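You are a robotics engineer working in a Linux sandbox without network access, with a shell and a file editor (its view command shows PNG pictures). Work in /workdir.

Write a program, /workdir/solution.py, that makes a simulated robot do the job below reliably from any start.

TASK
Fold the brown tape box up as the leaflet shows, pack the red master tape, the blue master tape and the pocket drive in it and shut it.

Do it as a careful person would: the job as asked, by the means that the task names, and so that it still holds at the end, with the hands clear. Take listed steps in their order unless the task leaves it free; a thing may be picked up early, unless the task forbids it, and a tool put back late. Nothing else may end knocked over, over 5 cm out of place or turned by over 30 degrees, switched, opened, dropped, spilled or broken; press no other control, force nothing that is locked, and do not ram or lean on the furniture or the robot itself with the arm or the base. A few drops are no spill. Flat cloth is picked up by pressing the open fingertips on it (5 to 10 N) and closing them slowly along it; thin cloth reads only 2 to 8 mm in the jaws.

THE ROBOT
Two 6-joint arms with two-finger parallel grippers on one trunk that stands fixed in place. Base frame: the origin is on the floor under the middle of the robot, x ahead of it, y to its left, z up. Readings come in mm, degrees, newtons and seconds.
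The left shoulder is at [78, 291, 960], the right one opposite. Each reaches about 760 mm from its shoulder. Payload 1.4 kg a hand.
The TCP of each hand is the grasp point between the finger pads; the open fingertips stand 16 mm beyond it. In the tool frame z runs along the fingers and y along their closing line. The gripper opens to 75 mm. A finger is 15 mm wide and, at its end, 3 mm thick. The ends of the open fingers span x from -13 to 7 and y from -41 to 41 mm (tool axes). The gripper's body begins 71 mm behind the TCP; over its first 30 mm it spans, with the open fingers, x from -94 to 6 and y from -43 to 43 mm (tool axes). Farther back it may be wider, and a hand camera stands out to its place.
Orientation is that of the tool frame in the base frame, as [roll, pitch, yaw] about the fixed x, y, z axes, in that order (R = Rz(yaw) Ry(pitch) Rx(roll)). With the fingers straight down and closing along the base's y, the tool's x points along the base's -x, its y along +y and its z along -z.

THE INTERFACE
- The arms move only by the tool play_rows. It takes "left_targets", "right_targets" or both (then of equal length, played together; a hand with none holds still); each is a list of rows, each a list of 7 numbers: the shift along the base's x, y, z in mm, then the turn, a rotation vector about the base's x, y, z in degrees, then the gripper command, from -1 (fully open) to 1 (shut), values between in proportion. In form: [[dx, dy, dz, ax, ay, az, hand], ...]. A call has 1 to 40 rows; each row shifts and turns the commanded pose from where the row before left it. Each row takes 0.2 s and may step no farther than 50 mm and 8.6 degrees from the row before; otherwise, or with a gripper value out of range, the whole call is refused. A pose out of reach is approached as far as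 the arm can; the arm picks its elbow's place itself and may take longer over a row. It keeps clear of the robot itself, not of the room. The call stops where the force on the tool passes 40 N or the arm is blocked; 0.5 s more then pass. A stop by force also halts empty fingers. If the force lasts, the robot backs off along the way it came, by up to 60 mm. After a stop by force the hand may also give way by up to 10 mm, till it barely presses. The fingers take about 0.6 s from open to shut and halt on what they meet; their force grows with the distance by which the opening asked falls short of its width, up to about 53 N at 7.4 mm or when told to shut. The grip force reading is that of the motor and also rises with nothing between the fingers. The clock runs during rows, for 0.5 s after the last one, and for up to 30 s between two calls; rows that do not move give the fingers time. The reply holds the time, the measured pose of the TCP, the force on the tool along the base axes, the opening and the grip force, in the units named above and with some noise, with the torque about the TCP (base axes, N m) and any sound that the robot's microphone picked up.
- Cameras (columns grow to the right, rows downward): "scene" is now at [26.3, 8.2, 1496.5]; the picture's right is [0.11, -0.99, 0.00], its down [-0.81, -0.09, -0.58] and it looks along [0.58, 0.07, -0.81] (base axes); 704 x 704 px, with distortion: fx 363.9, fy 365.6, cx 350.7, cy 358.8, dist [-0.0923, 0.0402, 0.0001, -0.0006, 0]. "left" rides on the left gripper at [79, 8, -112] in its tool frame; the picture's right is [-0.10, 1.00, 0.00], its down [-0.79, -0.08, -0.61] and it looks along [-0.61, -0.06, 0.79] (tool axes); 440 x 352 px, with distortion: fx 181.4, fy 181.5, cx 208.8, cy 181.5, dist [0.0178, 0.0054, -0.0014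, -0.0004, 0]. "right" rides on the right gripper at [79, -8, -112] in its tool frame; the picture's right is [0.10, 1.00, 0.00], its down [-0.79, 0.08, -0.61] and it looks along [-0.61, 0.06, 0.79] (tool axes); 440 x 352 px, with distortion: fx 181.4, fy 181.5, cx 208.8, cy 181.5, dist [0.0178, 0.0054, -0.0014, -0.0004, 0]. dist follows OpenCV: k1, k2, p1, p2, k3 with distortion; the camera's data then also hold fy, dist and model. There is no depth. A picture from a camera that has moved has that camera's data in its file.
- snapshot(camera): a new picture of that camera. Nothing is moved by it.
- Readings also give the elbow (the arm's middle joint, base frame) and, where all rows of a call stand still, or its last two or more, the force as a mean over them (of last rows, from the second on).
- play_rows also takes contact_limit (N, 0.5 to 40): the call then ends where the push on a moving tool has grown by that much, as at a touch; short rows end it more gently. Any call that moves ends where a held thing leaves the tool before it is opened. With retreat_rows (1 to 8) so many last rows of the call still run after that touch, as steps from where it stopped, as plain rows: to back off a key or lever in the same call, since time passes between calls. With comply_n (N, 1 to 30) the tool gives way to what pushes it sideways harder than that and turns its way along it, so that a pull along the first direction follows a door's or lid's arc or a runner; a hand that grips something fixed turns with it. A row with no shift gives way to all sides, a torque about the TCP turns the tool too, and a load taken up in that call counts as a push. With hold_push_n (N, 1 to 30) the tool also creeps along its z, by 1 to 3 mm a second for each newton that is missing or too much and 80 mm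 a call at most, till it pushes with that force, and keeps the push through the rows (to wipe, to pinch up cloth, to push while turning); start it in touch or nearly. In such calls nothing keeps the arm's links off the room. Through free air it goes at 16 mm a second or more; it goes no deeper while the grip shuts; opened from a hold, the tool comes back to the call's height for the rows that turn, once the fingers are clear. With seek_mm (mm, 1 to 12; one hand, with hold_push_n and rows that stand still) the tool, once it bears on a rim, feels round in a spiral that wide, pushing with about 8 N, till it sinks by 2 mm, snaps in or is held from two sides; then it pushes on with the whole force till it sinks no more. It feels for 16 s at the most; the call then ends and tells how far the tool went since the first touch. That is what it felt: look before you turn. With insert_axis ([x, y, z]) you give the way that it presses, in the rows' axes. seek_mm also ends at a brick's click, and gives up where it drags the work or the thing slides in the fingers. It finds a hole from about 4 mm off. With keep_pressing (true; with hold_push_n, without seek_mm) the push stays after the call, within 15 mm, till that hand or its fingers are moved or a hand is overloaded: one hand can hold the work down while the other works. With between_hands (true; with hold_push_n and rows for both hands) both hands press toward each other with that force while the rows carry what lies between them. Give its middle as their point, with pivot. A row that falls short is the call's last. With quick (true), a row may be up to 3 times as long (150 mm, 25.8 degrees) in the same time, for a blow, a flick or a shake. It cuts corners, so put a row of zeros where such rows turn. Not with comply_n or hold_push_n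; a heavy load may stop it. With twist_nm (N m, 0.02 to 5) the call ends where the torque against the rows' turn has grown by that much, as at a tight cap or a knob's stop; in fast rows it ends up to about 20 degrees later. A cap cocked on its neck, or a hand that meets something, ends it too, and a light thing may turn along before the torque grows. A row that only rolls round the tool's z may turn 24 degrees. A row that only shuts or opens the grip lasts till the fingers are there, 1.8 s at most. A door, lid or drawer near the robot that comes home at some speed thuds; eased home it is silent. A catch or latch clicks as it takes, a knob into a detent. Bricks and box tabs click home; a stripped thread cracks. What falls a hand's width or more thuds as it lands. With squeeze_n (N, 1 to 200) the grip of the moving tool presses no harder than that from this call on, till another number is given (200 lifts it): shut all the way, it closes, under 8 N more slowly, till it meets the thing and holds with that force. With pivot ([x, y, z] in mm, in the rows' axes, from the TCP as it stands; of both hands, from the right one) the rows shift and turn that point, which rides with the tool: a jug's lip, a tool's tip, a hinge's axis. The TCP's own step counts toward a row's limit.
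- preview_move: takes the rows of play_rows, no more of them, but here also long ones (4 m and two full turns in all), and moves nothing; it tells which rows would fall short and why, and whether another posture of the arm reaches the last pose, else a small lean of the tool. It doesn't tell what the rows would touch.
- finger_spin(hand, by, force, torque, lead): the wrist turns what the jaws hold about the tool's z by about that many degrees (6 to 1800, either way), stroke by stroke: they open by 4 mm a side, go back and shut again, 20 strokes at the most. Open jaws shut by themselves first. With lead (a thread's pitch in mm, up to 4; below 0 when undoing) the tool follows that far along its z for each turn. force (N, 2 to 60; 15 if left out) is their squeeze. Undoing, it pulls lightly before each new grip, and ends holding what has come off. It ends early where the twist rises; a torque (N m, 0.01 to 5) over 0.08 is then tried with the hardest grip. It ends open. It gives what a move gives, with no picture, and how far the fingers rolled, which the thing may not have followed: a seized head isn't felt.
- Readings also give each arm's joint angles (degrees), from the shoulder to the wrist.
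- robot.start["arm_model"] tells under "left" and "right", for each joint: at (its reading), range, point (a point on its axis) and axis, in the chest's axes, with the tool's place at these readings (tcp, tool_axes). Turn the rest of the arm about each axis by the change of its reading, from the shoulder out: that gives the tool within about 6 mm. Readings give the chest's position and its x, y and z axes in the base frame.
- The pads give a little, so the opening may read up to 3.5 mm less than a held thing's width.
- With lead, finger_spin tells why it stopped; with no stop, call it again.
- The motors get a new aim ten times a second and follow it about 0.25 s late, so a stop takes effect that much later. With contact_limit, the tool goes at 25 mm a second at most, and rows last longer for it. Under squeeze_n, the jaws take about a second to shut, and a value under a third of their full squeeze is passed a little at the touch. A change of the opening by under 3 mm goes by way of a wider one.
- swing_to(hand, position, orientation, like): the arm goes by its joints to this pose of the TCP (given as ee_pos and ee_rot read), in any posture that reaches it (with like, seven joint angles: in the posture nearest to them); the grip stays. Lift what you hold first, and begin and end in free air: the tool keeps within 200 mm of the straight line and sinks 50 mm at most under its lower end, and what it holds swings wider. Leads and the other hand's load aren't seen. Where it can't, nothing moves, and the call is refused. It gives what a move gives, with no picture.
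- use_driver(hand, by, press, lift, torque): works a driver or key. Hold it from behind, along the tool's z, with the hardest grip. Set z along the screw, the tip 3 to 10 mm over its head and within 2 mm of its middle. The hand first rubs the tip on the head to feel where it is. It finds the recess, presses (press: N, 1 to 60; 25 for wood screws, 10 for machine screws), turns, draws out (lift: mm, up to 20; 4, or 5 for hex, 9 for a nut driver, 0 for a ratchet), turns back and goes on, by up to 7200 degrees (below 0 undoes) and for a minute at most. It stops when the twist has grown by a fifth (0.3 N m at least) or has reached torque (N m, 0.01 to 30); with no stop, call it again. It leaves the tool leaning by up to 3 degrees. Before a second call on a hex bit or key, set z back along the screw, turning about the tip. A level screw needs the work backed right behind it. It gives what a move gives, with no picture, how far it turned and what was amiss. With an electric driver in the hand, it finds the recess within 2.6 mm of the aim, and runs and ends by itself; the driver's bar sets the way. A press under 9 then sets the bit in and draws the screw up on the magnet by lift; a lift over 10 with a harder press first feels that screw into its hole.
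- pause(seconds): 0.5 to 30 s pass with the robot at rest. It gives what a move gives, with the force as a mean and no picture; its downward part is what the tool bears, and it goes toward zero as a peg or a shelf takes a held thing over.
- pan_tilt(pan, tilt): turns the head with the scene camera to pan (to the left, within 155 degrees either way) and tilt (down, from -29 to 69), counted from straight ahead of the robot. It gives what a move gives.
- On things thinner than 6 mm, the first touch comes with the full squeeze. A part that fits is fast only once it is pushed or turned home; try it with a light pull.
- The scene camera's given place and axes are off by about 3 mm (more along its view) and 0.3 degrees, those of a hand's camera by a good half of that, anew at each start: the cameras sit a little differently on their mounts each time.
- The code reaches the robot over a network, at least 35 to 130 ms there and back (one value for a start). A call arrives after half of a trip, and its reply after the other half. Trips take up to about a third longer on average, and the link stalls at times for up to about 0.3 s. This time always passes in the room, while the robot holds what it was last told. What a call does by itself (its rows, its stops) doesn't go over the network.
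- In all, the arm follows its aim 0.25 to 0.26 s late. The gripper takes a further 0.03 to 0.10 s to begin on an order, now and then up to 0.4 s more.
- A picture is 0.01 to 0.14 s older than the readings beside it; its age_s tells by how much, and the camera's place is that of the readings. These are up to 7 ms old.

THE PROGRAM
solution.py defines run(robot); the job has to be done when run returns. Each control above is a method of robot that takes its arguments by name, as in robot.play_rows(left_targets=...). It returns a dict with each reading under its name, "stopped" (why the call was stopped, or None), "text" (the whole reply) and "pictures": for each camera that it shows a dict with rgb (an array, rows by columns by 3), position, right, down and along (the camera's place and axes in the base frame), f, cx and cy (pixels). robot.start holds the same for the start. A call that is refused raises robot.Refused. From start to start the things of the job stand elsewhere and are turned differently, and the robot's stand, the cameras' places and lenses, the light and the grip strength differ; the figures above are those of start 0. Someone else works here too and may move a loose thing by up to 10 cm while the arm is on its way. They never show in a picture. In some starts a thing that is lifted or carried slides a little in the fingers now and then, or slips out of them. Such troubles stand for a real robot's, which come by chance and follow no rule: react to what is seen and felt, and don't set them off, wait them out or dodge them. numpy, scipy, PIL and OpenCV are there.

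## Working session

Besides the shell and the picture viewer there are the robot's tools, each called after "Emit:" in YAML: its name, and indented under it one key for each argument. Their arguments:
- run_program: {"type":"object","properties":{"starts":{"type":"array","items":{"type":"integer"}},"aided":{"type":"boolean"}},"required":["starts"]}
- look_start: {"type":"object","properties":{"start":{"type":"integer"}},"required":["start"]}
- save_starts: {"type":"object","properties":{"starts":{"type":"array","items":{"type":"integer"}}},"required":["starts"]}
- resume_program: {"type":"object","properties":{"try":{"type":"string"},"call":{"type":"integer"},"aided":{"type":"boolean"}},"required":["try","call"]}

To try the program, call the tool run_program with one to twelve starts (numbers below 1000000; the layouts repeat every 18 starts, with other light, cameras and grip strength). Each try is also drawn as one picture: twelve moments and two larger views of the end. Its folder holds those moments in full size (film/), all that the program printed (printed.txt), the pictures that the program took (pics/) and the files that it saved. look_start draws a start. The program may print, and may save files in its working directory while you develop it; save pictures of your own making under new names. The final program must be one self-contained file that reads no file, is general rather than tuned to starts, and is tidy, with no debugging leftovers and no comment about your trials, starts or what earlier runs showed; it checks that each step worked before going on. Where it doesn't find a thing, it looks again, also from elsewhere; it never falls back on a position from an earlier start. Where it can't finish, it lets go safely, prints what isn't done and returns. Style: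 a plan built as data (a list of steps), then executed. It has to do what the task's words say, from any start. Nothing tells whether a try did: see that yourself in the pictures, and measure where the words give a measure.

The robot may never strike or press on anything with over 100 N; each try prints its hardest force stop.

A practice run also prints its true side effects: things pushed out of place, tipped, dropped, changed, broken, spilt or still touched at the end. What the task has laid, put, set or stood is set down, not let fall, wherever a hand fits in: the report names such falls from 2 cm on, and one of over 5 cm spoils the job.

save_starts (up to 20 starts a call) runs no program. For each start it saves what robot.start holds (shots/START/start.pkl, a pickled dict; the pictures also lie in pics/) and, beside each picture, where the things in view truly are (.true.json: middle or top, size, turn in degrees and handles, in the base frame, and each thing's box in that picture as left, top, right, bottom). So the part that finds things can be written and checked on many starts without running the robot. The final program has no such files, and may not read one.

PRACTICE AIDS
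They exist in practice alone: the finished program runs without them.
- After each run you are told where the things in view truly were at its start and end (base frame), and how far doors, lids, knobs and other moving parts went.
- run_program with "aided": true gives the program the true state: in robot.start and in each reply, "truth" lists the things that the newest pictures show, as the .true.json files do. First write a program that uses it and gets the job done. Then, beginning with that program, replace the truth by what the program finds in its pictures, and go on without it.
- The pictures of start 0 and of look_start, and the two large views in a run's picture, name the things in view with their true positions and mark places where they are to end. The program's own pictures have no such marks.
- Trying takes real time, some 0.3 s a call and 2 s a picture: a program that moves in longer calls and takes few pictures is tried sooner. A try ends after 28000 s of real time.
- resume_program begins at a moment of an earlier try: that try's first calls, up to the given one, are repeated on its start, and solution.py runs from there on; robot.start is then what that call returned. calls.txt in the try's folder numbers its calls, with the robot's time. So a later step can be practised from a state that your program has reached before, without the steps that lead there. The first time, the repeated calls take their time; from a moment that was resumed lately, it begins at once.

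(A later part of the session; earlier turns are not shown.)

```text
truly, at the start (base frame, mm): brown tape box middle [478.0, 157.0, 751.0], turned 3.0 degrees; master tape middle [557.0, -254.0, 758.0], turned -25.0 degrees; brown tape box inside top [478.0, 159.0, 753.0], turned 3.0 degrees; master tape middle [648.0, -42.0, 758.0], turned 125.0 degrees; pocket drive middle [460.0, -130.0, 758.0], turned -90.0 degrees; brown tape box left side middle [361.0, 150.0, 751.0], turned to 0.0 degrees (shut 90.0, open 0.0); brown tape box left front ear middle [368.0, 28.0, 751.0], turned to -0.0 degrees (shut 90.0, open 0.0); brown tape box left back ear middle [354.0, 272.0, 751.0], turned to 0.0 degrees (shut 90.0, open 0.0); brown tape box front wall middle [485.0, 35.0, 751.0], turned to -0.0 degrees (shut 90.0, open 0.0); brown tape box wall top middle [487.0, 7.0, 751.0], turned to -0.0 degrees (shut 90.0, open 0.0); brown tape box inner wall middle [489.0, -22.0, 751.0], turned to 0.0 degrees (shut 90.0, open 0.0); brown tape box back wall middle [471.0, 279.0, 751.0], turned to -0.0 degrees (shut 90.0, open 0.0); brown tape box right side middle [595.0, 164.0, 751.0], turned to 0.0 degrees (shut 90.0, open 0.0); brown tape box left lid wing middle [356.0, 393.0, 751.0], turned to 0.0 degrees (shut 90.0, open 0.0); brown tape box right front ear middle [602.0, 42.0, 751.0], turned to -0.0 degrees (shut 90.0, open 0.0); brown tape box right back ear middle [587.0, 286.0, 751.0], turned to 0.0 degrees (shut 90.0, open 0.0)
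truly, at the end (base frame, mm): brown tape box middle [427.0, -63.0, 751.0], turned 0.0 degrees; master tape middle [464.0, -95.0, 761.0], turned 91.0 degrees; brown tape box inside top [427.0, -61.0, 753.0], turned 0.0 degrees; master tape middle [387.0, -96.0, 761.0], turned -92.0 degrees; pocket drive middle [424.0, -11.0, 761.0], turned -180.0 degrees; brown tape box wall top middle [427.0, -156.0, 803.0], turned to 88.6 degrees (shut 90.0, open 0.0); brown tape box front wall middle [427.0, -160.0, 777.0], turned to 89.4 degrees (shut 90.0, open 0.0); brown tape box inner wall middle [427.0, -153.0, 778.0], turned to 90.6 degrees (shut 90.0, open 0.0); brown tape box lid flap middle [427.0, -148.0, 775.0], turned to 85.4 degrees (shut 90.0, open 0.0)
truly, parts that move: brown tape box left side turns from 90 (shut) to 0 (open) degrees: 0 at the start, 0 to 139.8 on the way, 89.6 at the end; brown tape box left front ear turns from 90 (shut) to 0 (open) degrees: -0 at the start, -10.5 to 151.3 on the way, 89.6 at the end; brown tape box left back ear turns from 90 (shut) to 0 (open) degrees: 0 at the start, -10.5 to 165 on the way, 92.5 at the end; brown tape box front wall turns from 90 (shut) to 0 (open) degrees: -0 at the start, -4.7 to 91.1 on the way, 89.4 at the end; brown tape box wall top turns from 90 (shut) to 0 (open) degrees: -0 at the start, -0.2 to 98.3 on the way, 88.6 at the end; brown tape box inner wall turns from 90 (shut) to 0 (open) degrees: 0 at the start, 0 to 110.7 on the way, 90.6 at the end; brown tape box back wall turns from 90 (shut) to 0 (open) degrees: -0 at the start, -2.1 to 1.4 on the way, 0 at the end; brown tape box right side turns from 90 (shut) to 0 (open) degrees: 0 at the start, 0 to 143.8 on the way, 89.6 at the end
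The box is folded, packed and shut.

start 223: the program ran to its end; ended at 1206 s after 596 calls; force stops 1, the hardest at 40 N; side effects: none; picture: runs/078_start223/film.png
truly, at the start (base frame, mm): brown tape box middle [472.0, 62.0, 751.0], turned 14.0 degrees; master tape middle [368.0, -218.0, 758.0], turned 171.0 degrees; brown tape box inside top [472.0, 64.0, 753.0], turned 14.0 degrees; master tape middle [503.0, -296.0, 758.0], turned -176.0 degrees; pocket drive middle [621.0, -168.0, 758.0], turned -153.0 degrees; brown tape box left back ear middle [329.0, 151.0, 751.0], turned to 0.0 degrees (shut 90.0, open 0.0); brown tape box left side middle [358.0, 33.0, 751.0], turned to 0.0 degrees (shut 90.0, open 0.0); brown tape box back wall middle [442.0, 181.0, 751.0], turned to -0.0 degrees (shut 90.0, open 0.0); brown tape box left lid wing middle [308.0, 271.0, 751.0], turned to 0.0 degrees (shut 90.0, open 0.0); brown tape box left front ear middle [389.0, -85.0, 751.0], turned to -0.0 degrees (shut 90.0, open 0.0); brown tape box lid middle [413.0, 294.0, 751.0], turned to 0.0 degrees (shut 90.0, open 0.0); brown tape box front wall middle [502.0, -56.0, 751.0], turned to -0.0 degrees (shut 90.0, open 0.0); brown tape box right back ear middle [555.0, 209.0, 751.0], turned to 0.0 degrees (shut 90.0, open 0.0); brown tape box right side middle [586.0, 91.0, 751.0], turned to 0.0 degrees (shut 90.0, open 0.0); brown tape box wall top middle [509.0, -84.0, 751.0], turned to -0.0 degrees (shut 90.0, open 0.0); brown tape box inner wall middle [516.0, -112.0, 751.0], turned to -0.0 degrees (shut 90.0, open 0.0)
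truly, at the end (base frame, mm): brown tape box middle [397.0, -65.0, 751.0], turned -1.0 degrees; master tape middle [433.0, -99.0, 761.0], turned -92.0 degrees; brown tape box inside top [397.0, -63.0, 753.0], turned -1.0 degrees; master tape middle [356.0, -100.0, 761.0], turned -93.0 degrees; pocket drive middle [390.0, -15.0, 761.0], turned 180.0 degrees; brown tape box wall top middle [396.0, -159.0, 803.0], turned to 89.6 degrees (shut 90.0, open 0.0); brown tape box front wall middle [396.0, -162.0, 777.0], turned to 89.4 degrees (shut 90.0, open 0.0); brown tape box inner wall middle [396.0, -155.0, 777.0], turned to 89.6 degrees (shut 90.0, open 0.0); brown tape box lid flap middle [396.0, -150.0, 775.0], turned to 85.4 degrees (shut 90.0, open 0.0)
truly, parts that move: brown tape box left back ear turns from 90 (shut) to 0 (open) degrees: 0 at the start, -16.7 to 164.6 on the way, 92.8 at the end; brown tape box left side turns from 90 (shut) to 0 (open) degrees: 0 at the start, 0 to 143.7 on the way, 90.3 at the end; brown tape box back wall turns from 90 (shut) to 0 (open) degrees: -0 at the start, -0.7 to 90.5 on the way, 87.7 at the end; brown tape box left lid wing turns from 90 (shut) to 0 (open) degrees: 0 at the start, 0 to 163.1 on the way, 92.8 at the end; brown tape box left front ear turns from 90 (shut) to 0 (open) degrees: -0 at the start, -16.4 to 151.3 on the way, 89.6 at the end; brown tape box lid turns from 90 (shut) to 0 (open) degrees: 0 at the start, -1 to 94.4 on the way, 94.3 at the end; brown tape box front wall turns from 90 (shut) to 0 (open) degrees: -0 at the start, -1.6 to 91 on the way, 89.4 at the end; brown tape box right back ear turns from 90 (shut) to 0 (open) degrees: 0 at the start, -11.9 to 150.6 on the way, 85.7 at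 the end
The box is folded, packed and shut.

start 224: the program ran to its end; ended at 1381 s after 692 calls; force stops 0; side effects: none; picture: runs/078_start224/film.png
truly, at the start (base frame, mm): brown tape box middle [341.0, 257.0, 751.0], turned 13.0 degrees; master tape middle [255.0, -68.0, 758.0], turned -76.0 degrees; brown tape box inside top [340.0, 258.0, 753.0], turned 13.0 degrees; master tape middle [389.0, -7.0, 758.0], turned 40.0 degrees; pocket drive middle [542.0, -41.0, 758.0], turned 97.0 degrees; brown tape box back wall middle [314.0, 376.0, 751.0], turned to -0.0 degrees (shut 90.0, open 0.0); brown tape box right back ear middle [428.0, 401.0, 751.0], turned to 0.0 degrees (shut 90.0, open 0.0); brown tape box right side middle [455.0, 282.0, 751.0], turned to 0.0 degrees (shut 90.0, open 0.0); brown tape box left back ear middle [200.0, 350.0, 751.0], turned to 0.0 degrees (shut 90.0, open 0.0); brown tape box left side middle [226.0, 231.0, 751.0], turned to 0.0 degrees (shut 90.0, open 0.0); brown tape box lid middle [288.0, 490.0, 751.0], turned to 0.0 degrees (shut 90.0, open 0.0); brown tape box front wall middle [367.0, 137.0, 751.0], turned to -0.0 degrees (shut 90.0, open 0.0); brown tape box right lid wing middle [392.0, 517.0, 751.0], turned to 0.0 degrees (shut 90.0, open 0.0); brown tape box left lid wing middle [183.0, 470.0, 751.0], turned to 0.0 degrees (shut 90.0, open 0.0); brown tape box wall top middle [374.0, 109.0, 751.0], turned to -0.0 degrees (shut 90.0, open 0.0); brown tape box right front ear middle [482.0, 163.0, 751.0], turned to -0.0 degrees (shut 90.0, open 0.0)
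truly, at the end (base frame, mm): brown tape box middle [399.0, -64.0, 751.0], turned 0.0 degrees; master tape middle [434.0, -96.0, 761.0], turned 89.0 degrees; brown tape box inside top [399.0, -62.0, 753.0], turned 0.0 degrees; master tape middle [359.0, -94.0, 761.0], turned 91.0 degrees; pocket drive middle [392.0, -15.0, 761.0], turned -179.0 degrees; brown tape box wall top middle [399.0, -157.0, 803.0], turned to 86.9 degrees (shut 90.0, open 0.0); brown tape box front wall middle [399.0, -160.0, 777.0], turned to 89.4 degrees (shut 90.0, open 0.0); brown tape box inner wall middle [399.0, -153.0, 778.0], turned to 92.3 degrees (shut 90.0, open 0.0); brown tape box lid flap middle [399.0, -149.0, 775.0], turned to 85.4 degrees (shut 90.0, open 0.0); brown tape box left side middle [307.0, -64.0, 777.0], turned to 90.6 degrees (shut 90.0, open 0.0); brown tape box right front ear middle [461.0, -157.0, 777.0], turned to 89.6 degrees (shut 90.0, open 0.0)
truly, parts that move: brown tape box back wall turns from 90 (shut) to 0 (open) degrees: -0 at the start, -1.7 to 90.3 on the way, 87.7 at the end; brown tape box right back ear turns from 90 (shut) to 0 (open) degrees: 0 at the start, -21.9 to 142.9 on the way, 81.8 at the end; brown tape box right side turns from 90 (shut) to 0 (open) degrees: 0 at the start, 0 to 143.8 on the way, 89.6 at the end; brown tape box left back ear turns from 90 (shut) to 0 (open) degrees: 0 at the start, -27.9 to 164.2 on the way, 92.6 at the end; brown tape box left side turns from 90 (shut) to 0 (open) degrees: 0 at the start, 0 to 146.8 on the way, 90.6 at the end; brown tape box lid turns from 90 (shut) to 0 (open) degrees: 0 at the start, -0.3 to 94.4 on the way, 94.4 at the end; brown tape box front wall turns from 90 (shut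) to 0 (open) degrees: -0 at the start, -6.6 to 90.9 on the way, 89.4 at the end; brown tape box right lid wing turns from 90 (shut) to 0 (open) degrees: 0 at the start, 0 to 158.9 on the way, 91.6 at the end
The box is folded, packed and shut.

start 225: the program ran to its end; ended at 1119 s after 586 calls; force stops 2, the hardest at 40 N; side effects: none; picture: runs/078_start225/film.png
truly, at the start (base frame, mm): brown tape box middle [299.0, 153.0, 751.0], turned -14.0 degrees; master tape middle [229.0, -148.0, 758.0], turned -53.0 degrees; brown tape box inside top [300.0, 154.0, 753.0], turned -14.0 degrees; master tape middle [291.0, -273.0, 758.0], turned -155.0 degrees; pocket drive middle [460.0, -122.0, 758.0], turned -17.0 degrees; brown tape box front wall middle [270.0, 34.0, 751.0], turned to -0.0 degrees (shut 90.0, open 0.0); brown tape box right side middle [413.0, 125.0, 751.0], turned to 0.0 degrees (shut 90.0, open 0.0); brown tape box left side middle [185.0, 181.0, 751.0], turned to 0.0 degrees (shut 90.0, open 0.0); brown tape box inner wall middle [256.0, -22.0, 751.0], turned to 0.0 degrees (shut 90.0, open 0.0); brown tape box back wall middle [328.0, 271.0, 751.0], turned to -0.0 degrees (shut 90.0, open 0.0); brown tape box wall top middle [263.0, 6.0, 751.0], turned to -0.0 degrees (shut 90.0, open 0.0); brown tape box right front ear middle [384.0, 6.0, 751.0], turned to -0.0 degrees (shut 90.0, open 0.0); brown tape box left front ear middle [156.0, 61.0, 751.0], turned to -0.0 degrees (shut 90.0, open 0.0); brown tape box right back ear middle [442.0, 243.0, 751.0], turned to 0.0 degrees (shut 90.0, open 0.0); brown tape box left back ear middle [215.0, 299.0, 751.0], turned to 0.0 degrees (shut 90.0, open 0.0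); brown tape box lid middle [356.0, 385.0, 751.0], turned to 0.0 degrees (shut 90.0, open 0.0)
truly, at the end (base frame, mm): brown tape box middle [404.0, -71.0, 751.0], turned 1.0 degrees; master tape middle [440.0, -102.0, 761.0], turned 86.0 degrees; brown tape box inside top [404.0, -70.0, 753.0], turned 1.0 degrees; master tape middle [362.0, -104.0, 761.0], turned -89.0 degrees; pocket drive middle [397.0, -21.0, 761.0], turned 1.0 degrees; brown tape box wall top middle [405.0, -165.0, 803.0], turned to 90.4 degrees (shut 90.0, open 0.0); brown tape box front wall middle [405.0, -168.0, 777.0], turned to 89.4 degrees (shut 90.0, open 0.0); brown tape box inner wall middle [405.0, -161.0, 777.0], turned to 88.8 degrees (shut 90.0, open 0.0); brown tape box lid flap middle [405.0, -157.0, 777.0], turned to 86.0 degrees (shut 90.0, open 0.0); brown tape box left side middle [312.0, -73.0, 777.0], turned to 89.6 degrees (shut 90.0, open 0.0)
truly, parts that move: brown tape box front wall turns from 90 (shut) to 0 (open) degrees: -0 at the start, -8.8 to 90.7 on the way, 89.4 at the end; brown tape box right side turns from 90 (shut) to 0 (open) degrees: 0 at the start, 0 to 142.3 on the way, 89.6 at the end; brown tape box left side turns from 90 (shut) to 0 (open) degrees: 0 at the start, 0 to 144.8 on the way, 89.6 at the end; brown tape box inner wall turns from 90 (shut) to 0 (open) degrees: 0 at the start, 0 to 109.3 on the way, 88.8 at the end; brown tape box back wall turns from 90 (shut) to 0 (open) degrees: -0 at the start, -1.5 to 2 on the way, 0 at the end; brown tape box wall top turns from 90 (shut) to 0 (open) degrees: -0 at the start, -0.2 to 98.1 on the way, 90.4 at the end; brown tape box right front ear turns from 90 (shut) to 0 (open) degrees: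 -0 at the start, -11.4 to 148.5 on the way, 89.6 at the end; brown tape box left front ear turns from 90 (shut) to 0 (open) degrees: -0 at the start, -23.5 to 147.4 on the way, 89.6 at the end
The box is folded, packed and shut.

start 226: the program ran to its end; ended at 1284 s after 635 calls; force stops 0; side effects: none; picture: runs/078_start226/film.png
truly, at the start (base frame, mm): brown tape box middle [530.0, 78.0, 751.0], turned 27.0 degrees; master tape middle [407.0, -374.0, 758.0], turned -90.0 degrees; brown tape box inside top [529.0, 80.0, 753.0], turned 27.0 degrees; master tape middle [476.0, -271.0, 758.0], turned -92.0 degrees; pocket drive middle [602.0, -180.0, 758.0], turned 155.0 degrees; brown tape box left back ear middle [370.0, 132.0, 751.0], turned to 0.0 degrees (shut 90.0, open 0.0); brown tape box left side middle [426.0, 24.0, 751.0], turned to 0.0 degrees (shut 90.0, open 0.0); brown tape box left lid wing middle [323.0, 244.0, 751.0], turned to 0.0 degrees (shut 90.0, open 0.0); brown tape box back wall middle [473.0, 187.0, 751.0], turned to -0.0 degrees (shut 90.0, open 0.0); brown tape box left front ear middle [482.0, -84.0, 751.0], turned to -0.0 degrees (shut 90.0, open 0.0); brown tape box lid middle [419.0, 291.0, 751.0], turned to 0.0 degrees (shut 90.0, open 0.0); brown tape box front wall middle [586.0, -30.0, 751.0], turned to -0.0 degrees (shut 90.0, open 0.0); brown tape box wall top middle [599.0, -56.0, 751.0], turned to -0.0 degrees (shut 90.0, open 0.0); brown tape box lid flap middle [367.0, 390.0, 751.0], turned to 0.0 degrees (shut 90.0, open 0.0); brown tape box right back ear middle [577.0, 240.0, 751.0], turned to 0.0 degrees (shut 90.0, open 0.0); brown tape box inner wall middle [612.0, -81.0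, 751.0], turned to -0.0 degrees (shut 90.0, open 0.0)
truly, at the end (base frame, mm): brown tape box middle [404.0, -61.0, 751.0], turned 0.0 degrees; master tape middle [441.0, -95.0, 761.0], turned -90.0 degrees; brown tape box inside top [404.0, -59.0, 753.0], turned 0.0 degrees; master tape middle [363.0, -89.0, 761.0], turned 91.0 degrees; pocket drive middle [401.0, -10.0, 761.0], turned 180.0 degrees; brown tape box wall top middle [404.0, -155.0, 803.0], turned to 89.0 degrees (shut 90.0, open 0.0); brown tape box front wall middle [404.0, -158.0, 777.0], turned to 89.4 degrees (shut 90.0, open 0.0); brown tape box inner wall middle [404.0, -151.0, 778.0], turned to 90.2 degrees (shut 90.0, open 0.0); brown tape box lid flap middle [404.0, -146.0, 775.0], turned to 85.4 degrees (shut 90.0, open 0.0)
truly, parts that move: brown tape box left back ear turns from 90 (shut) to 0 (open) degrees: 0 at the start, -3.8 to 165 on the way, 92.9 at the end; brown tape box left side turns from 90 (shut) to 0 (open) degrees: 0 at the start, 0 to 134.1 on the way, 89.6 at the end; brown tape box left lid wing turns from 90 (shut) to 0 (open) degrees: 0 at the start, 0 to 162.5 on the way, 93 at the end; brown tape box back wall turns from 90 (shut) to 0 (open) degrees: -0 at the start, -0.8 to 1.5 on the way, 0 at the end; brown tape box left front ear turns from 90 (shut) to 0 (open) degrees: -0 at the start, -4.6 to 151 on the way, 89.6 at the end; brown tape box lid turns from 90 (shut) to 0 (open) degrees: 0 at the start, -1.2 to 94.4 on the way, 94.4 at the end; brown tape box front wall turns from 90 (shut) to 0 (open) degrees: -0 at the start, -2.9 to 90.6 on the way, 89.4 at the end; brown tape box wall top turns from 90 (shut) to 0 (open) degrees: -0 at the start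, -0.2 to 97.8 on the way, 89 at the end
The box is folded, packed and shut.

start 227: the program ran to its end; ended at 1283 s after 648 calls; force stops 0; side effects: none; picture: runs/078_start227/film.png
truly, at the start (base frame, mm): brown tape box middle [345.0, 273.0, 751.0], turned -25.0 degrees; master tape middle [404.0, -179.0, 758.0], turned 56.0 degrees; brown tape box inside top [345.0, 274.0, 753.0], turned -25.0 degrees; master tape middle [376.0, -44.0, 758.0], turned -145.0 degrees; pocket drive middle [517.0, -44.0, 758.0], turned 165.0 degrees; brown tape box front wall middle [293.0, 162.0, 751.0], turned to -0.0 degrees (shut 90.0, open 0.0); brown tape box wall top middle [280.0, 136.0, 751.0], turned to 0.0 degrees (shut 90.0, open 0.0); brown tape box inner wall middle [268.0, 110.0, 751.0], turned to 0.0 degrees (shut 90.0, open 0.0); brown tape box left front ear middle [187.0, 212.0, 751.0], turned to -0.0 degrees (shut 90.0, open 0.0); brown tape box right front ear middle [398.0, 112.0, 751.0], turned to -0.0 degrees (shut 90.0, open 0.0); brown tape box left side middle [239.0, 323.0, 751.0], turned to 0.0 degrees (shut 90.0, open 0.0); brown tape box right side middle [451.0, 223.0, 751.0], turned to 0.0 degrees (shut 90.0, open 0.0); brown tape box back wall middle [397.0, 383.0, 751.0], turned to -0.0 degrees (shut 90.0, open 0.0); brown tape box left back ear middle [291.0, 433.0, 751.0], turned to 0.0 degrees (shut 90.0, open 0.0); brown tape box right back ear middle [503.0, 333.0, 751.0], turned to 0.0 degrees (shut 90.0, open 0.0); brown tape box lid middle [447.0, 489.0, 751.0], turned to 0.0 degrees (shut 90.0, open 0.0)
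truly, at the end (base frame, mm): brown tape box middle [401.0, -60.0, 751.0], turned -1.0 degrees; master tape middle [436.0, -94.0, 761.0], turned 88.0 degrees; brown tape box inside top [401.0, -58.0, 753.0], turned -1.0 degrees; master tape middle [358.0, -90.0, 761.0], turned -91.0 degrees; pocket drive middle [394.0, -9.0, 761.0], turned 179.0 degrees; brown tape box wall top middle [400.0, -154.0, 803.0], turned to 88.9 degrees (shut 90.0, open 0.0); brown tape box front wall middle [400.0, -157.0, 777.0], turned to 89.4 degrees (shut 90.0, open 0.0); brown tape box inner wall middle [400.0, -150.0, 778.0], turned to 90.3 degrees (shut 90.0, open 0.0); brown tape box lid flap middle [400.0, -145.0, 775.0], turned to 85.4 degrees (shut 90.0, open 0.0)
truly, parts that move: brown tape box front wall turns from 90 (shut) to 0 (open) degrees: -0 at the start, -2.4 to 90.6 on the way, 89.4 at the end; brown tape box wall top turns from 90 (shut) to 0 (open) degrees: 0 at the start, -0.3 to 98.2 on the way, 88.9 at the end; brown tape box inner wall turns from 90 (shut) to 0 (open) degrees: 0 at the start, 0 to 107.6 on the way, 90.3 at the end; brown tape box left front ear turns from 90 (shut) to 0 (open) degrees: -0 at the start, -24.8 to 152.4 on the way, 89.6 at the end; brown tape box right front ear turns from 90 (shut) to 0 (open) degrees: -0 at the start, -30.9 to 152.1 on the way, 89.6 at the end; brown tape box left side turns from 90 (shut) to 0 (open) degrees: 0 at the start, 0 to 145.5 on the way, 89.6 at the end; brown tape box right side turns from 90 (shut) to 0 (open) degrees: 0 at the start, 0 to 149.2 on the way, 89.6 at the end; brown tape box back wall turns from 90 (shut) to 0 (open) degrees: -0 at the start, -1.1 to 1.6 on the way, 0 at the end
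The box is folded, packed and shut.
```

```bash
cd /workdir; cat dev/ends.py; python3 dev/ends.py 078; ls runs/078_start224 runs/078_start224/film; ls runs/078_start224/pics | tail -8
```

```text
import glob,cv2,numpy as np,json,sys
def crop(f,c=(400,-62,790),r=62,S=320):
    im=cv2.imread(f); j=json.load(open(f[:-4]+'.json'))
    d=np.array(c,float)-j['position']; x,y,z=(d@np.array(j[k]) for k in ('right','down','along'))
    u,v=j['f']*x/z+j['cx'],j['f']*y/z+j['cy']
    M=np.array([[S/2/r,0,S/2-u*S/2/r],[0,S/2/r,S/2-v*S/2/r]])
    return (255*(cv2.warpAffine(im,M,(S,S),flags=cv2.INTER_CUBIC)/255.)**0.75).astype('uint8')
out=[]
for d in sorted(glob.glob('/workdir/runs/%s_start*'%sys.argv[1])):
    c=crop(sorted(glob.glob(d+'/pics/*scene.png'),key=lambda f:int(f.split('/')[-1].split('_')[0]))[int(sys.argv[2]) if len(sys.argv)>2 else -1]); cv2.putText(c,d.split('start')[-1],(5,20),0,0.7,(0,255,0),2); out.append(c)
while len(out)%4: out.append(0*out[0])
cv2.imwrite('/workdir/pics/a.png',np.vstack([np.hstack(out[i:i+4]) for i in range(0,len(out),4)]))
runs/078_start224:
calls.txt
film
film.png
pics
printed.txt
solution.py

runs/078_start224/film:
00_0s.png
01_78s.png
02_259s.png
03_391s.png
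04_649s.png
05_799s.png
06_925s.png
07_991s.png
08_1102s.png
09_1170s.png
10_1315s.png
11_1381s.png
705_scene.json
705_scene.png
708_right.json
708_right.png
712_left.json
712_left.png
731_scene.json
731_scene.png
```

View /workdir/runs/078_start224/film.png

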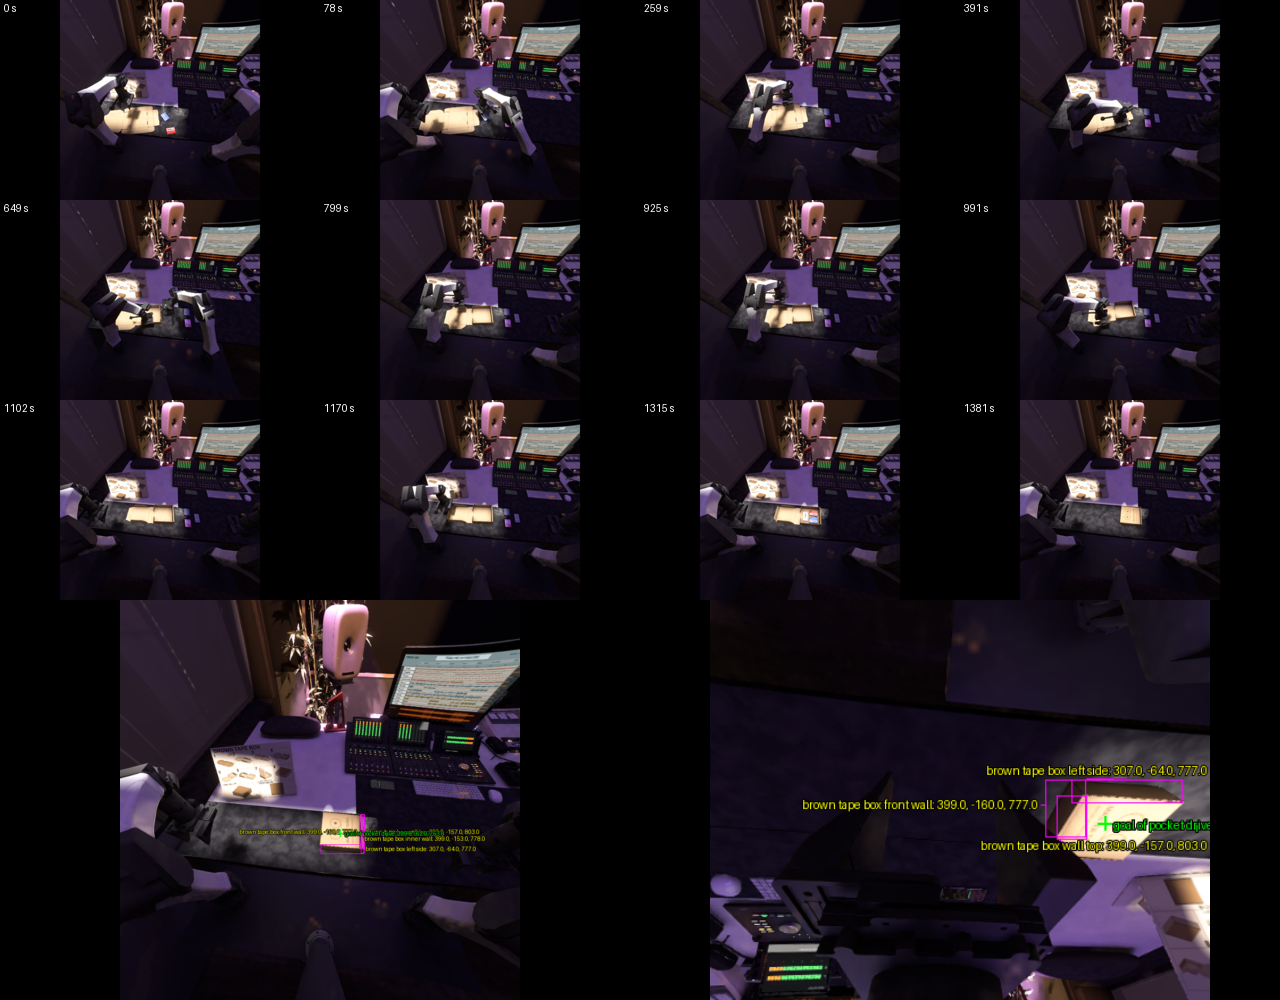

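View /workdir/pics/a.png

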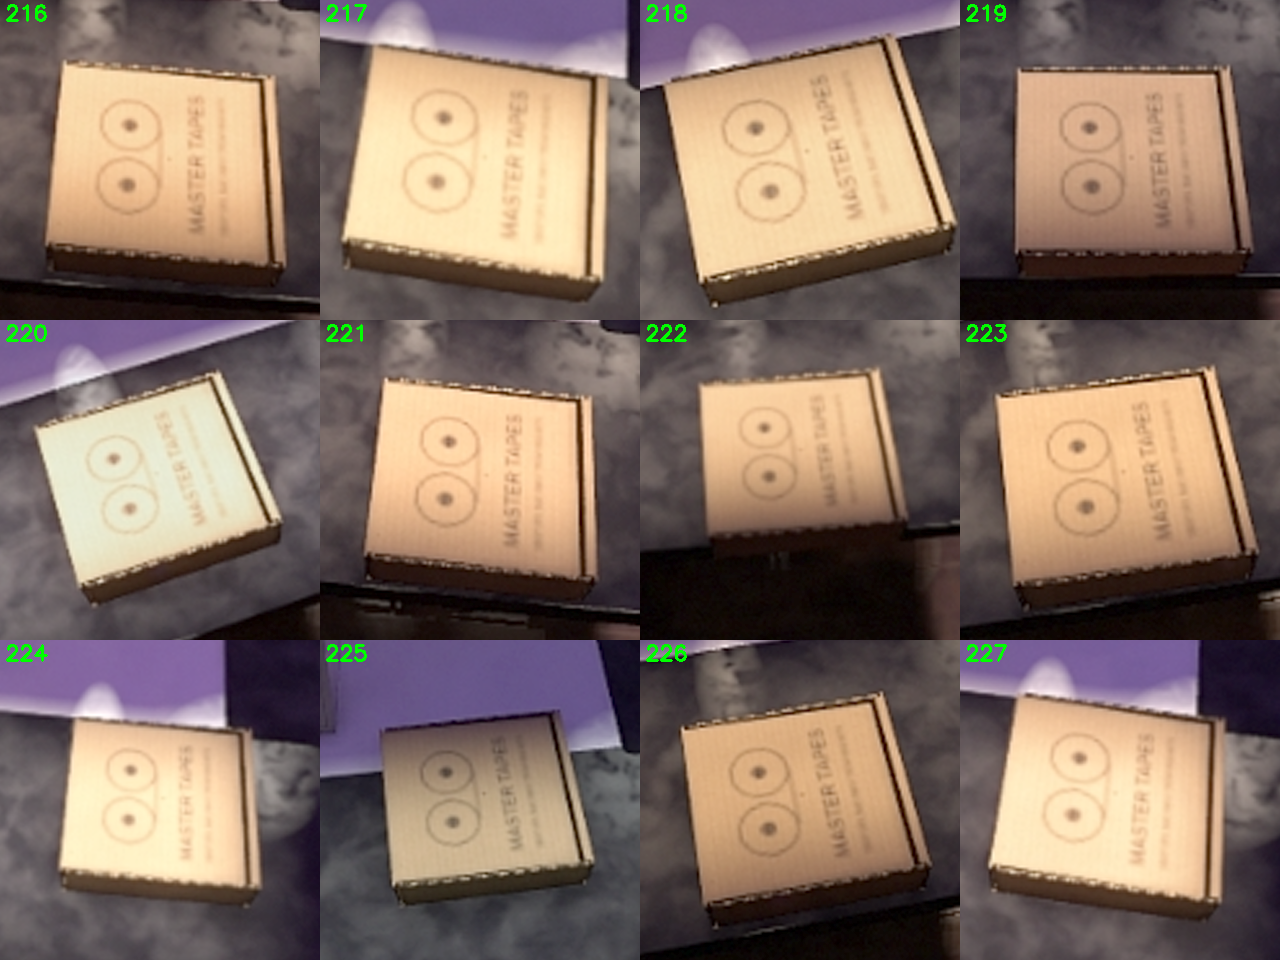

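Emit:
run_program:
  starts: [228,229,230,231,232,233,234,235,236,237,238,239]
  aided: false

```text
start 228: the program ran to its end; ended at 1100 s after 556 calls; force stops 0; side effects: none; picture: runs/079_start228/film.png
truly, at the start (base frame, mm): brown tape box middle [363.0, 146.0, 751.0], turned -14.0 degrees; master tape middle [302.0, -277.0, 758.0], turned 100.0 degrees; brown tape box inside top [363.0, 148.0, 753.0], turned -14.0 degrees; master tape middle [303.0, -181.0, 758.0], turned 171.0 degrees; pocket drive middle [416.0, -202.0, 758.0], turned 146.0 degrees; brown tape box left front ear middle [220.0, 55.0, 751.0], turned to -0.0 degrees (shut 90.0, open 0.0); brown tape box front wall middle [334.0, 28.0, 751.0], turned to -0.0 degrees (shut 90.0, open 0.0); brown tape box wall top middle [327.0, 0.0, 751.0], turned to -0.0 degrees (shut 90.0, open 0.0); brown tape box inner wall middle [320.0, -28.0, 751.0], turned to 0.0 degrees (shut 90.0, open 0.0); brown tape box left side middle [249.0, 174.0, 751.0], turned to 0.0 degrees (shut 90.0, open 0.0); brown tape box right front ear middle [448.0, 0.0, 751.0], turned to -0.0 degrees (shut 90.0, open 0.0); brown tape box right side middle [477.0, 119.0, 751.0], turned to 0.0 degrees (shut 90.0, open 0.0); brown tape box left back ear middle [278.0, 292.0, 751.0], turned to 0.0 degrees (shut 90.0, open 0.0); brown tape box back wall middle [391.0, 265.0, 751.0], turned to -0.0 degrees (shut 90.0, open 0.0); brown tape box right back ear middle [505.0, 237.0, 751.0], turned to 0.0 degrees (shut 90.0, open 0.0); brown tape box left lid wing middle [316.0, 408.0, 751.0], turned to 0.0 degrees (shut 90.0, open 0.0)
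truly, at the end (base frame, mm): brown tape box middle [398.0, -67.0, 751.0], turned 0.0 degrees; master tape middle [435.0, -103.0, 761.0], turned -92.0 degrees; brown tape box inside top [398.0, -65.0, 753.0], turned 0.0 degrees; master tape middle [358.0, -103.0, 761.0], turned -92.0 degrees; pocket drive middle [392.0, -18.0, 761.0], turned 179.0 degrees; brown tape box wall top middle [398.0, -161.0, 803.0], turned to 87.4 degrees (shut 90.0, open 0.0); brown tape box front wall middle [398.0, -164.0, 777.0], turned to 89.4 degrees (shut 90.0, open 0.0); brown tape box inner wall middle [398.0, -157.0, 778.0], turned to 91.8 degrees (shut 90.0, open 0.0); brown tape box lid flap middle [398.0, -152.0, 775.0], turned to 85.6 degrees (shut 90.0, open 0.0); brown tape box right front ear middle [461.0, -160.0, 777.0], turned to 89.6 degrees (shut 90.0, open 0.0)
truly, parts that move: brown tape box left front ear turns from 90 (shut) to 0 (open) degrees: -0 at the start, -16.8 to 152.4 on the way, 89.6 at the end; brown tape box front wall turns from 90 (shut) to 0 (open) degrees: -0 at the start, -2.8 to 91.1 on the way, 89.4 at the end; brown tape box wall top turns from 90 (shut) to 0 (open) degrees: -0 at the start, -0.2 to 98.2 on the way, 87.4 at the end; brown tape box inner wall turns from 90 (shut) to 0 (open) degrees: 0 at the start, 0 to 109.6 on the way, 91.8 at the end; brown tape box left side turns from 90 (shut) to 0 (open) degrees: 0 at the start, 0 to 142.3 on the way, 89.6 at the end; brown tape box right front ear turns from 90 (shut) to 0 (open) degrees: -0 at the start, -20.1 to 149.7 on the way, 89.6 at the end; brown tape box right side turns from 90 (shut) to 0 (open) degrees: 0 at the start, 0 to 143.6 on the way, 89.6 at the end; brown tape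 box left back ear turns from 90 (shut) to 0 (open) degrees: 0 at the start, -16.8 to 164.8 on the way, 92.6 at the end
The box is folded, packed and shut.

start 229: the program ran to its end; ended at 1095 s after 559 calls; force stops 0; side effects: none; picture: runs/079_start229/film.png
truly, at the start (base frame, mm): brown tape box middle [535.0, 28.0, 752.0], turned 28.0 degrees; master tape middle [396.0, -310.0, 758.0], turned 153.0 degrees; brown tape box inside top [534.0, 29.0, 753.0], turned 28.0 degrees; master tape middle [507.0, -436.0, 758.0], turned 161.0 degrees; pocket drive middle [591.0, -269.0, 758.0], turned -122.0 degrees; brown tape box left back ear middle [374.0, 79.0, 752.0], turned to -0.0 degrees (shut 90.0, open 0.0); brown tape box left side middle [432.0, -28.0, 752.0], turned to -0.0 degrees (shut 90.0, open 0.0); brown tape box left lid wing middle [326.0, 191.0, 751.0], turned to 0.0 degrees (shut 90.0, open 0.0); brown tape box back wall middle [477.0, 135.0, 752.0], turned to -0.1 degrees (shut 90.0, open 0.0); brown tape box lid middle [422.0, 238.0, 751.0], turned to 0.1 degrees (shut 90.0, open 0.0); brown tape box left front ear middle [490.0, -136.0, 752.0], turned to 0.0 degrees (shut 90.0, open 0.0); brown tape box lid flap middle [368.0, 337.0, 751.0], turned to -0.0 degrees (shut 90.0, open 0.0); brown tape box front wall middle [593.0, -80.0, 752.0], turned to 0.0 degrees (shut 90.0, open 0.0); brown tape box right back ear middle [580.0, 191.0, 752.0], turned to -0.0 degrees (shut 90.0, open 0.0); brown tape box wall top middle [607.0, -105.0, 752.0], turned to 0.0 degrees (shut 90.0, open 0.0); brown tape box right lid wing middle [514.0, 292.0, 751.0], turned to 0.0 degrees (shut 90.0, open 0.0)
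truly, at the end (base frame, mm): brown tape box middle [401.0, -66.0, 751.0], turned 0.0 degrees; master tape middle [437.0, -101.0, 761.0], turned -90.0 degrees; brown tape box inside top [401.0, -65.0, 753.0], turned 0.0 degrees; master tape middle [360.0, -99.0, 761.0], turned -96.0 degrees; pocket drive middle [396.0, -17.0, 761.0], turned 180.0 degrees; brown tape box wall top middle [400.0, -160.0, 803.0], turned to 89.3 degrees (shut 90.0, open 0.0); brown tape box front wall middle [400.0, -163.0, 777.0], turned to 89.4 degrees (shut 90.0, open 0.0); brown tape box inner wall middle [400.0, -156.0, 777.0], turned to 89.9 degrees (shut 90.0, open 0.0); brown tape box lid flap middle [400.0, -151.0, 775.0], turned to 85.4 degrees (shut 90.0, open 0.0)
truly, parts that move: brown tape box left back ear turns from 90 (shut) to 0 (open) degrees: -0 at the start, -19.5 to 164.5 on the way, 92.3 at the end; brown tape box left side turns from 90 (shut) to 0 (open) degrees: -0 at the start, -0 to 143.4 on the way, 89.6 at the end; brown tape box left lid wing turns from 90 (shut) to 0 (open) degrees: 0 at the start, 0 to 164.4 on the way, 93.7 at the end; brown tape box back wall turns from 90 (shut) to 0 (open) degrees: -0.1 at the start, -1.8 to 1.3 on the way, 0 at the end; brown tape box lid turns from 90 (shut) to 0 (open) degrees: 0.1 at the start, -1.2 to 94.4 on the way, 94.4 at the end; brown tape box left front ear turns from 90 (shut) to 0 (open) degrees: 0 at the start, -19.5 to 152.1 on the way, 89.6 at the end; brown tape box lid flap turns from 90 (shut) to 0 (open) degrees: -0 at the start, -0 to 121.6 on the way, 85.4 at the end; brown tape box front wall turns from 90 (shut) to 0 (open) degrees: 0 at the start, -3 to 90.6 on the way, 89.4 at the end
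The box is folded, packed and shut.

start 230: the program ran to its end; ended at 1172 s after 616 calls; force stops 5, the hardest at 40 N; side effects: none; picture: runs/079_start230/film.png
truly, at the start (base frame, mm): brown tape box middle [331.0, 69.0, 751.0], turned 7.0 degrees; master tape middle [359.0, -167.0, 760.0], turned -66.0 degrees; brown tape box inside top [331.0, 70.0, 753.0], turned 7.0 degrees; master tape middle [283.0, -289.0, 758.0], turned 136.0 degrees; pocket drive middle [508.0, -250.0, 760.0], turned 91.0 degrees; brown tape box left side middle [215.0, 54.0, 751.0], turned to -0.0 degrees (shut 90.0, open 0.0); brown tape box front wall middle [347.0, -53.0, 751.0], turned to -0.0 degrees (shut 90.0, open 0.0); brown tape box left front ear middle [231.0, -68.0, 751.0], turned to -0.0 degrees (shut 90.0, open 0.0); brown tape box inner wall middle [354.0, -110.0, 751.0], turned to 0.0 degrees (shut 90.0, open 0.0); brown tape box wall top middle [350.0, -81.0, 751.0], turned to -0.0 degrees (shut 90.0, open 0.0); brown tape box back wall middle [316.0, 190.0, 751.0], turned to 0.0 degrees (shut 90.0, open 0.0); brown tape box left back ear middle [200.0, 175.0, 751.0], turned to 0.0 degrees (shut 90.0, open 0.0); brown tape box right side middle [448.0, 83.0, 751.0], turned to -0.0 degrees (shut 90.0, open 0.0); brown tape box right front ear middle [463.0, -38.0, 751.0], turned to -0.0 degrees (shut 90.0, open 0.0); brown tape box right back ear middle [432.0, 204.0, 751.0], turned to 0.0 degrees (shut 90.0, open 0.0); brown tape box lid middle [302.0, 306.0, 751.0], turned to 0.0 degrees (shut 90.0, open 0.0)
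truly, at the end (base frame, mm): brown tape box middle [405.0, -61.0, 751.0], turned 0.0 degrees; master tape middle [442.0, -94.0, 761.0], turned 90.0 degrees; brown tape box inside top [405.0, -59.0, 753.0], turned 0.0 degrees; master tape middle [364.0, -95.0, 761.0], turned -89.0 degrees; pocket drive middle [401.0, -10.0, 761.0], turned 178.0 degrees; brown tape box wall top middle [404.0, -155.0, 803.0], turned to 89.0 degrees (shut 90.0, open 0.0); brown tape box front wall middle [404.0, -158.0, 777.0], turned to 89.4 degrees (shut 90.0, open 0.0); brown tape box inner wall middle [404.0, -151.0, 778.0], turned to 90.2 degrees (shut 90.0, open 0.0); brown tape box lid flap middle [404.0, -146.0, 775.0], turned to 85.4 degrees (shut 90.0, open 0.0)
truly, parts that move: brown tape box left side turns from 90 (shut) to 0 (open) degrees: -0 at the start, -0 to 150.2 on the way, 89.6 at the end; brown tape box front wall turns from 90 (shut) to 0 (open) degrees: -0 at the start, -6 to 90.7 on the way, 89.4 at the end; brown tape box left front ear turns from 90 (shut) to 0 (open) degrees: -0 at the start, -41.9 to 151.8 on the way, 89.6 at the end; brown tape box inner wall turns from 90 (shut) to 0 (open) degrees: 0 at the start, 0 to 109.5 on the way, 90.2 at the end; brown tape box wall top turns from 90 (shut) to 0 (open) degrees: -0 at the start, -0.2 to 98.3 on the way, 89 at the end; brown tape box back wall turns from 90 (shut) to 0 (open) degrees: 0 at the start, -1.3 to 1.7 on the way, 0 at the end; brown tape box left back ear turns from 90 (shut) to 0 (open) degrees: 0 at the start, -41.9 to 164.9 on the way, 91.7 at the end; brown tape box right side turns from 90 (shut) to 0 (open) degrees: -0 at the start, -0 to 145.3 on the way, 89.6 at the end
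trouble: a move was stopped: stopped in row 23 (left hand): the force on the tool passed its limit at 40 N (the readings are from after the stop); the commanded pose is now the measured one
The box is folded, packed and shut.

start 231: the program ran to its end; ended at 1216 s after 608 calls; force stops 0; side effects: none; picture: runs/079_start231/film.png
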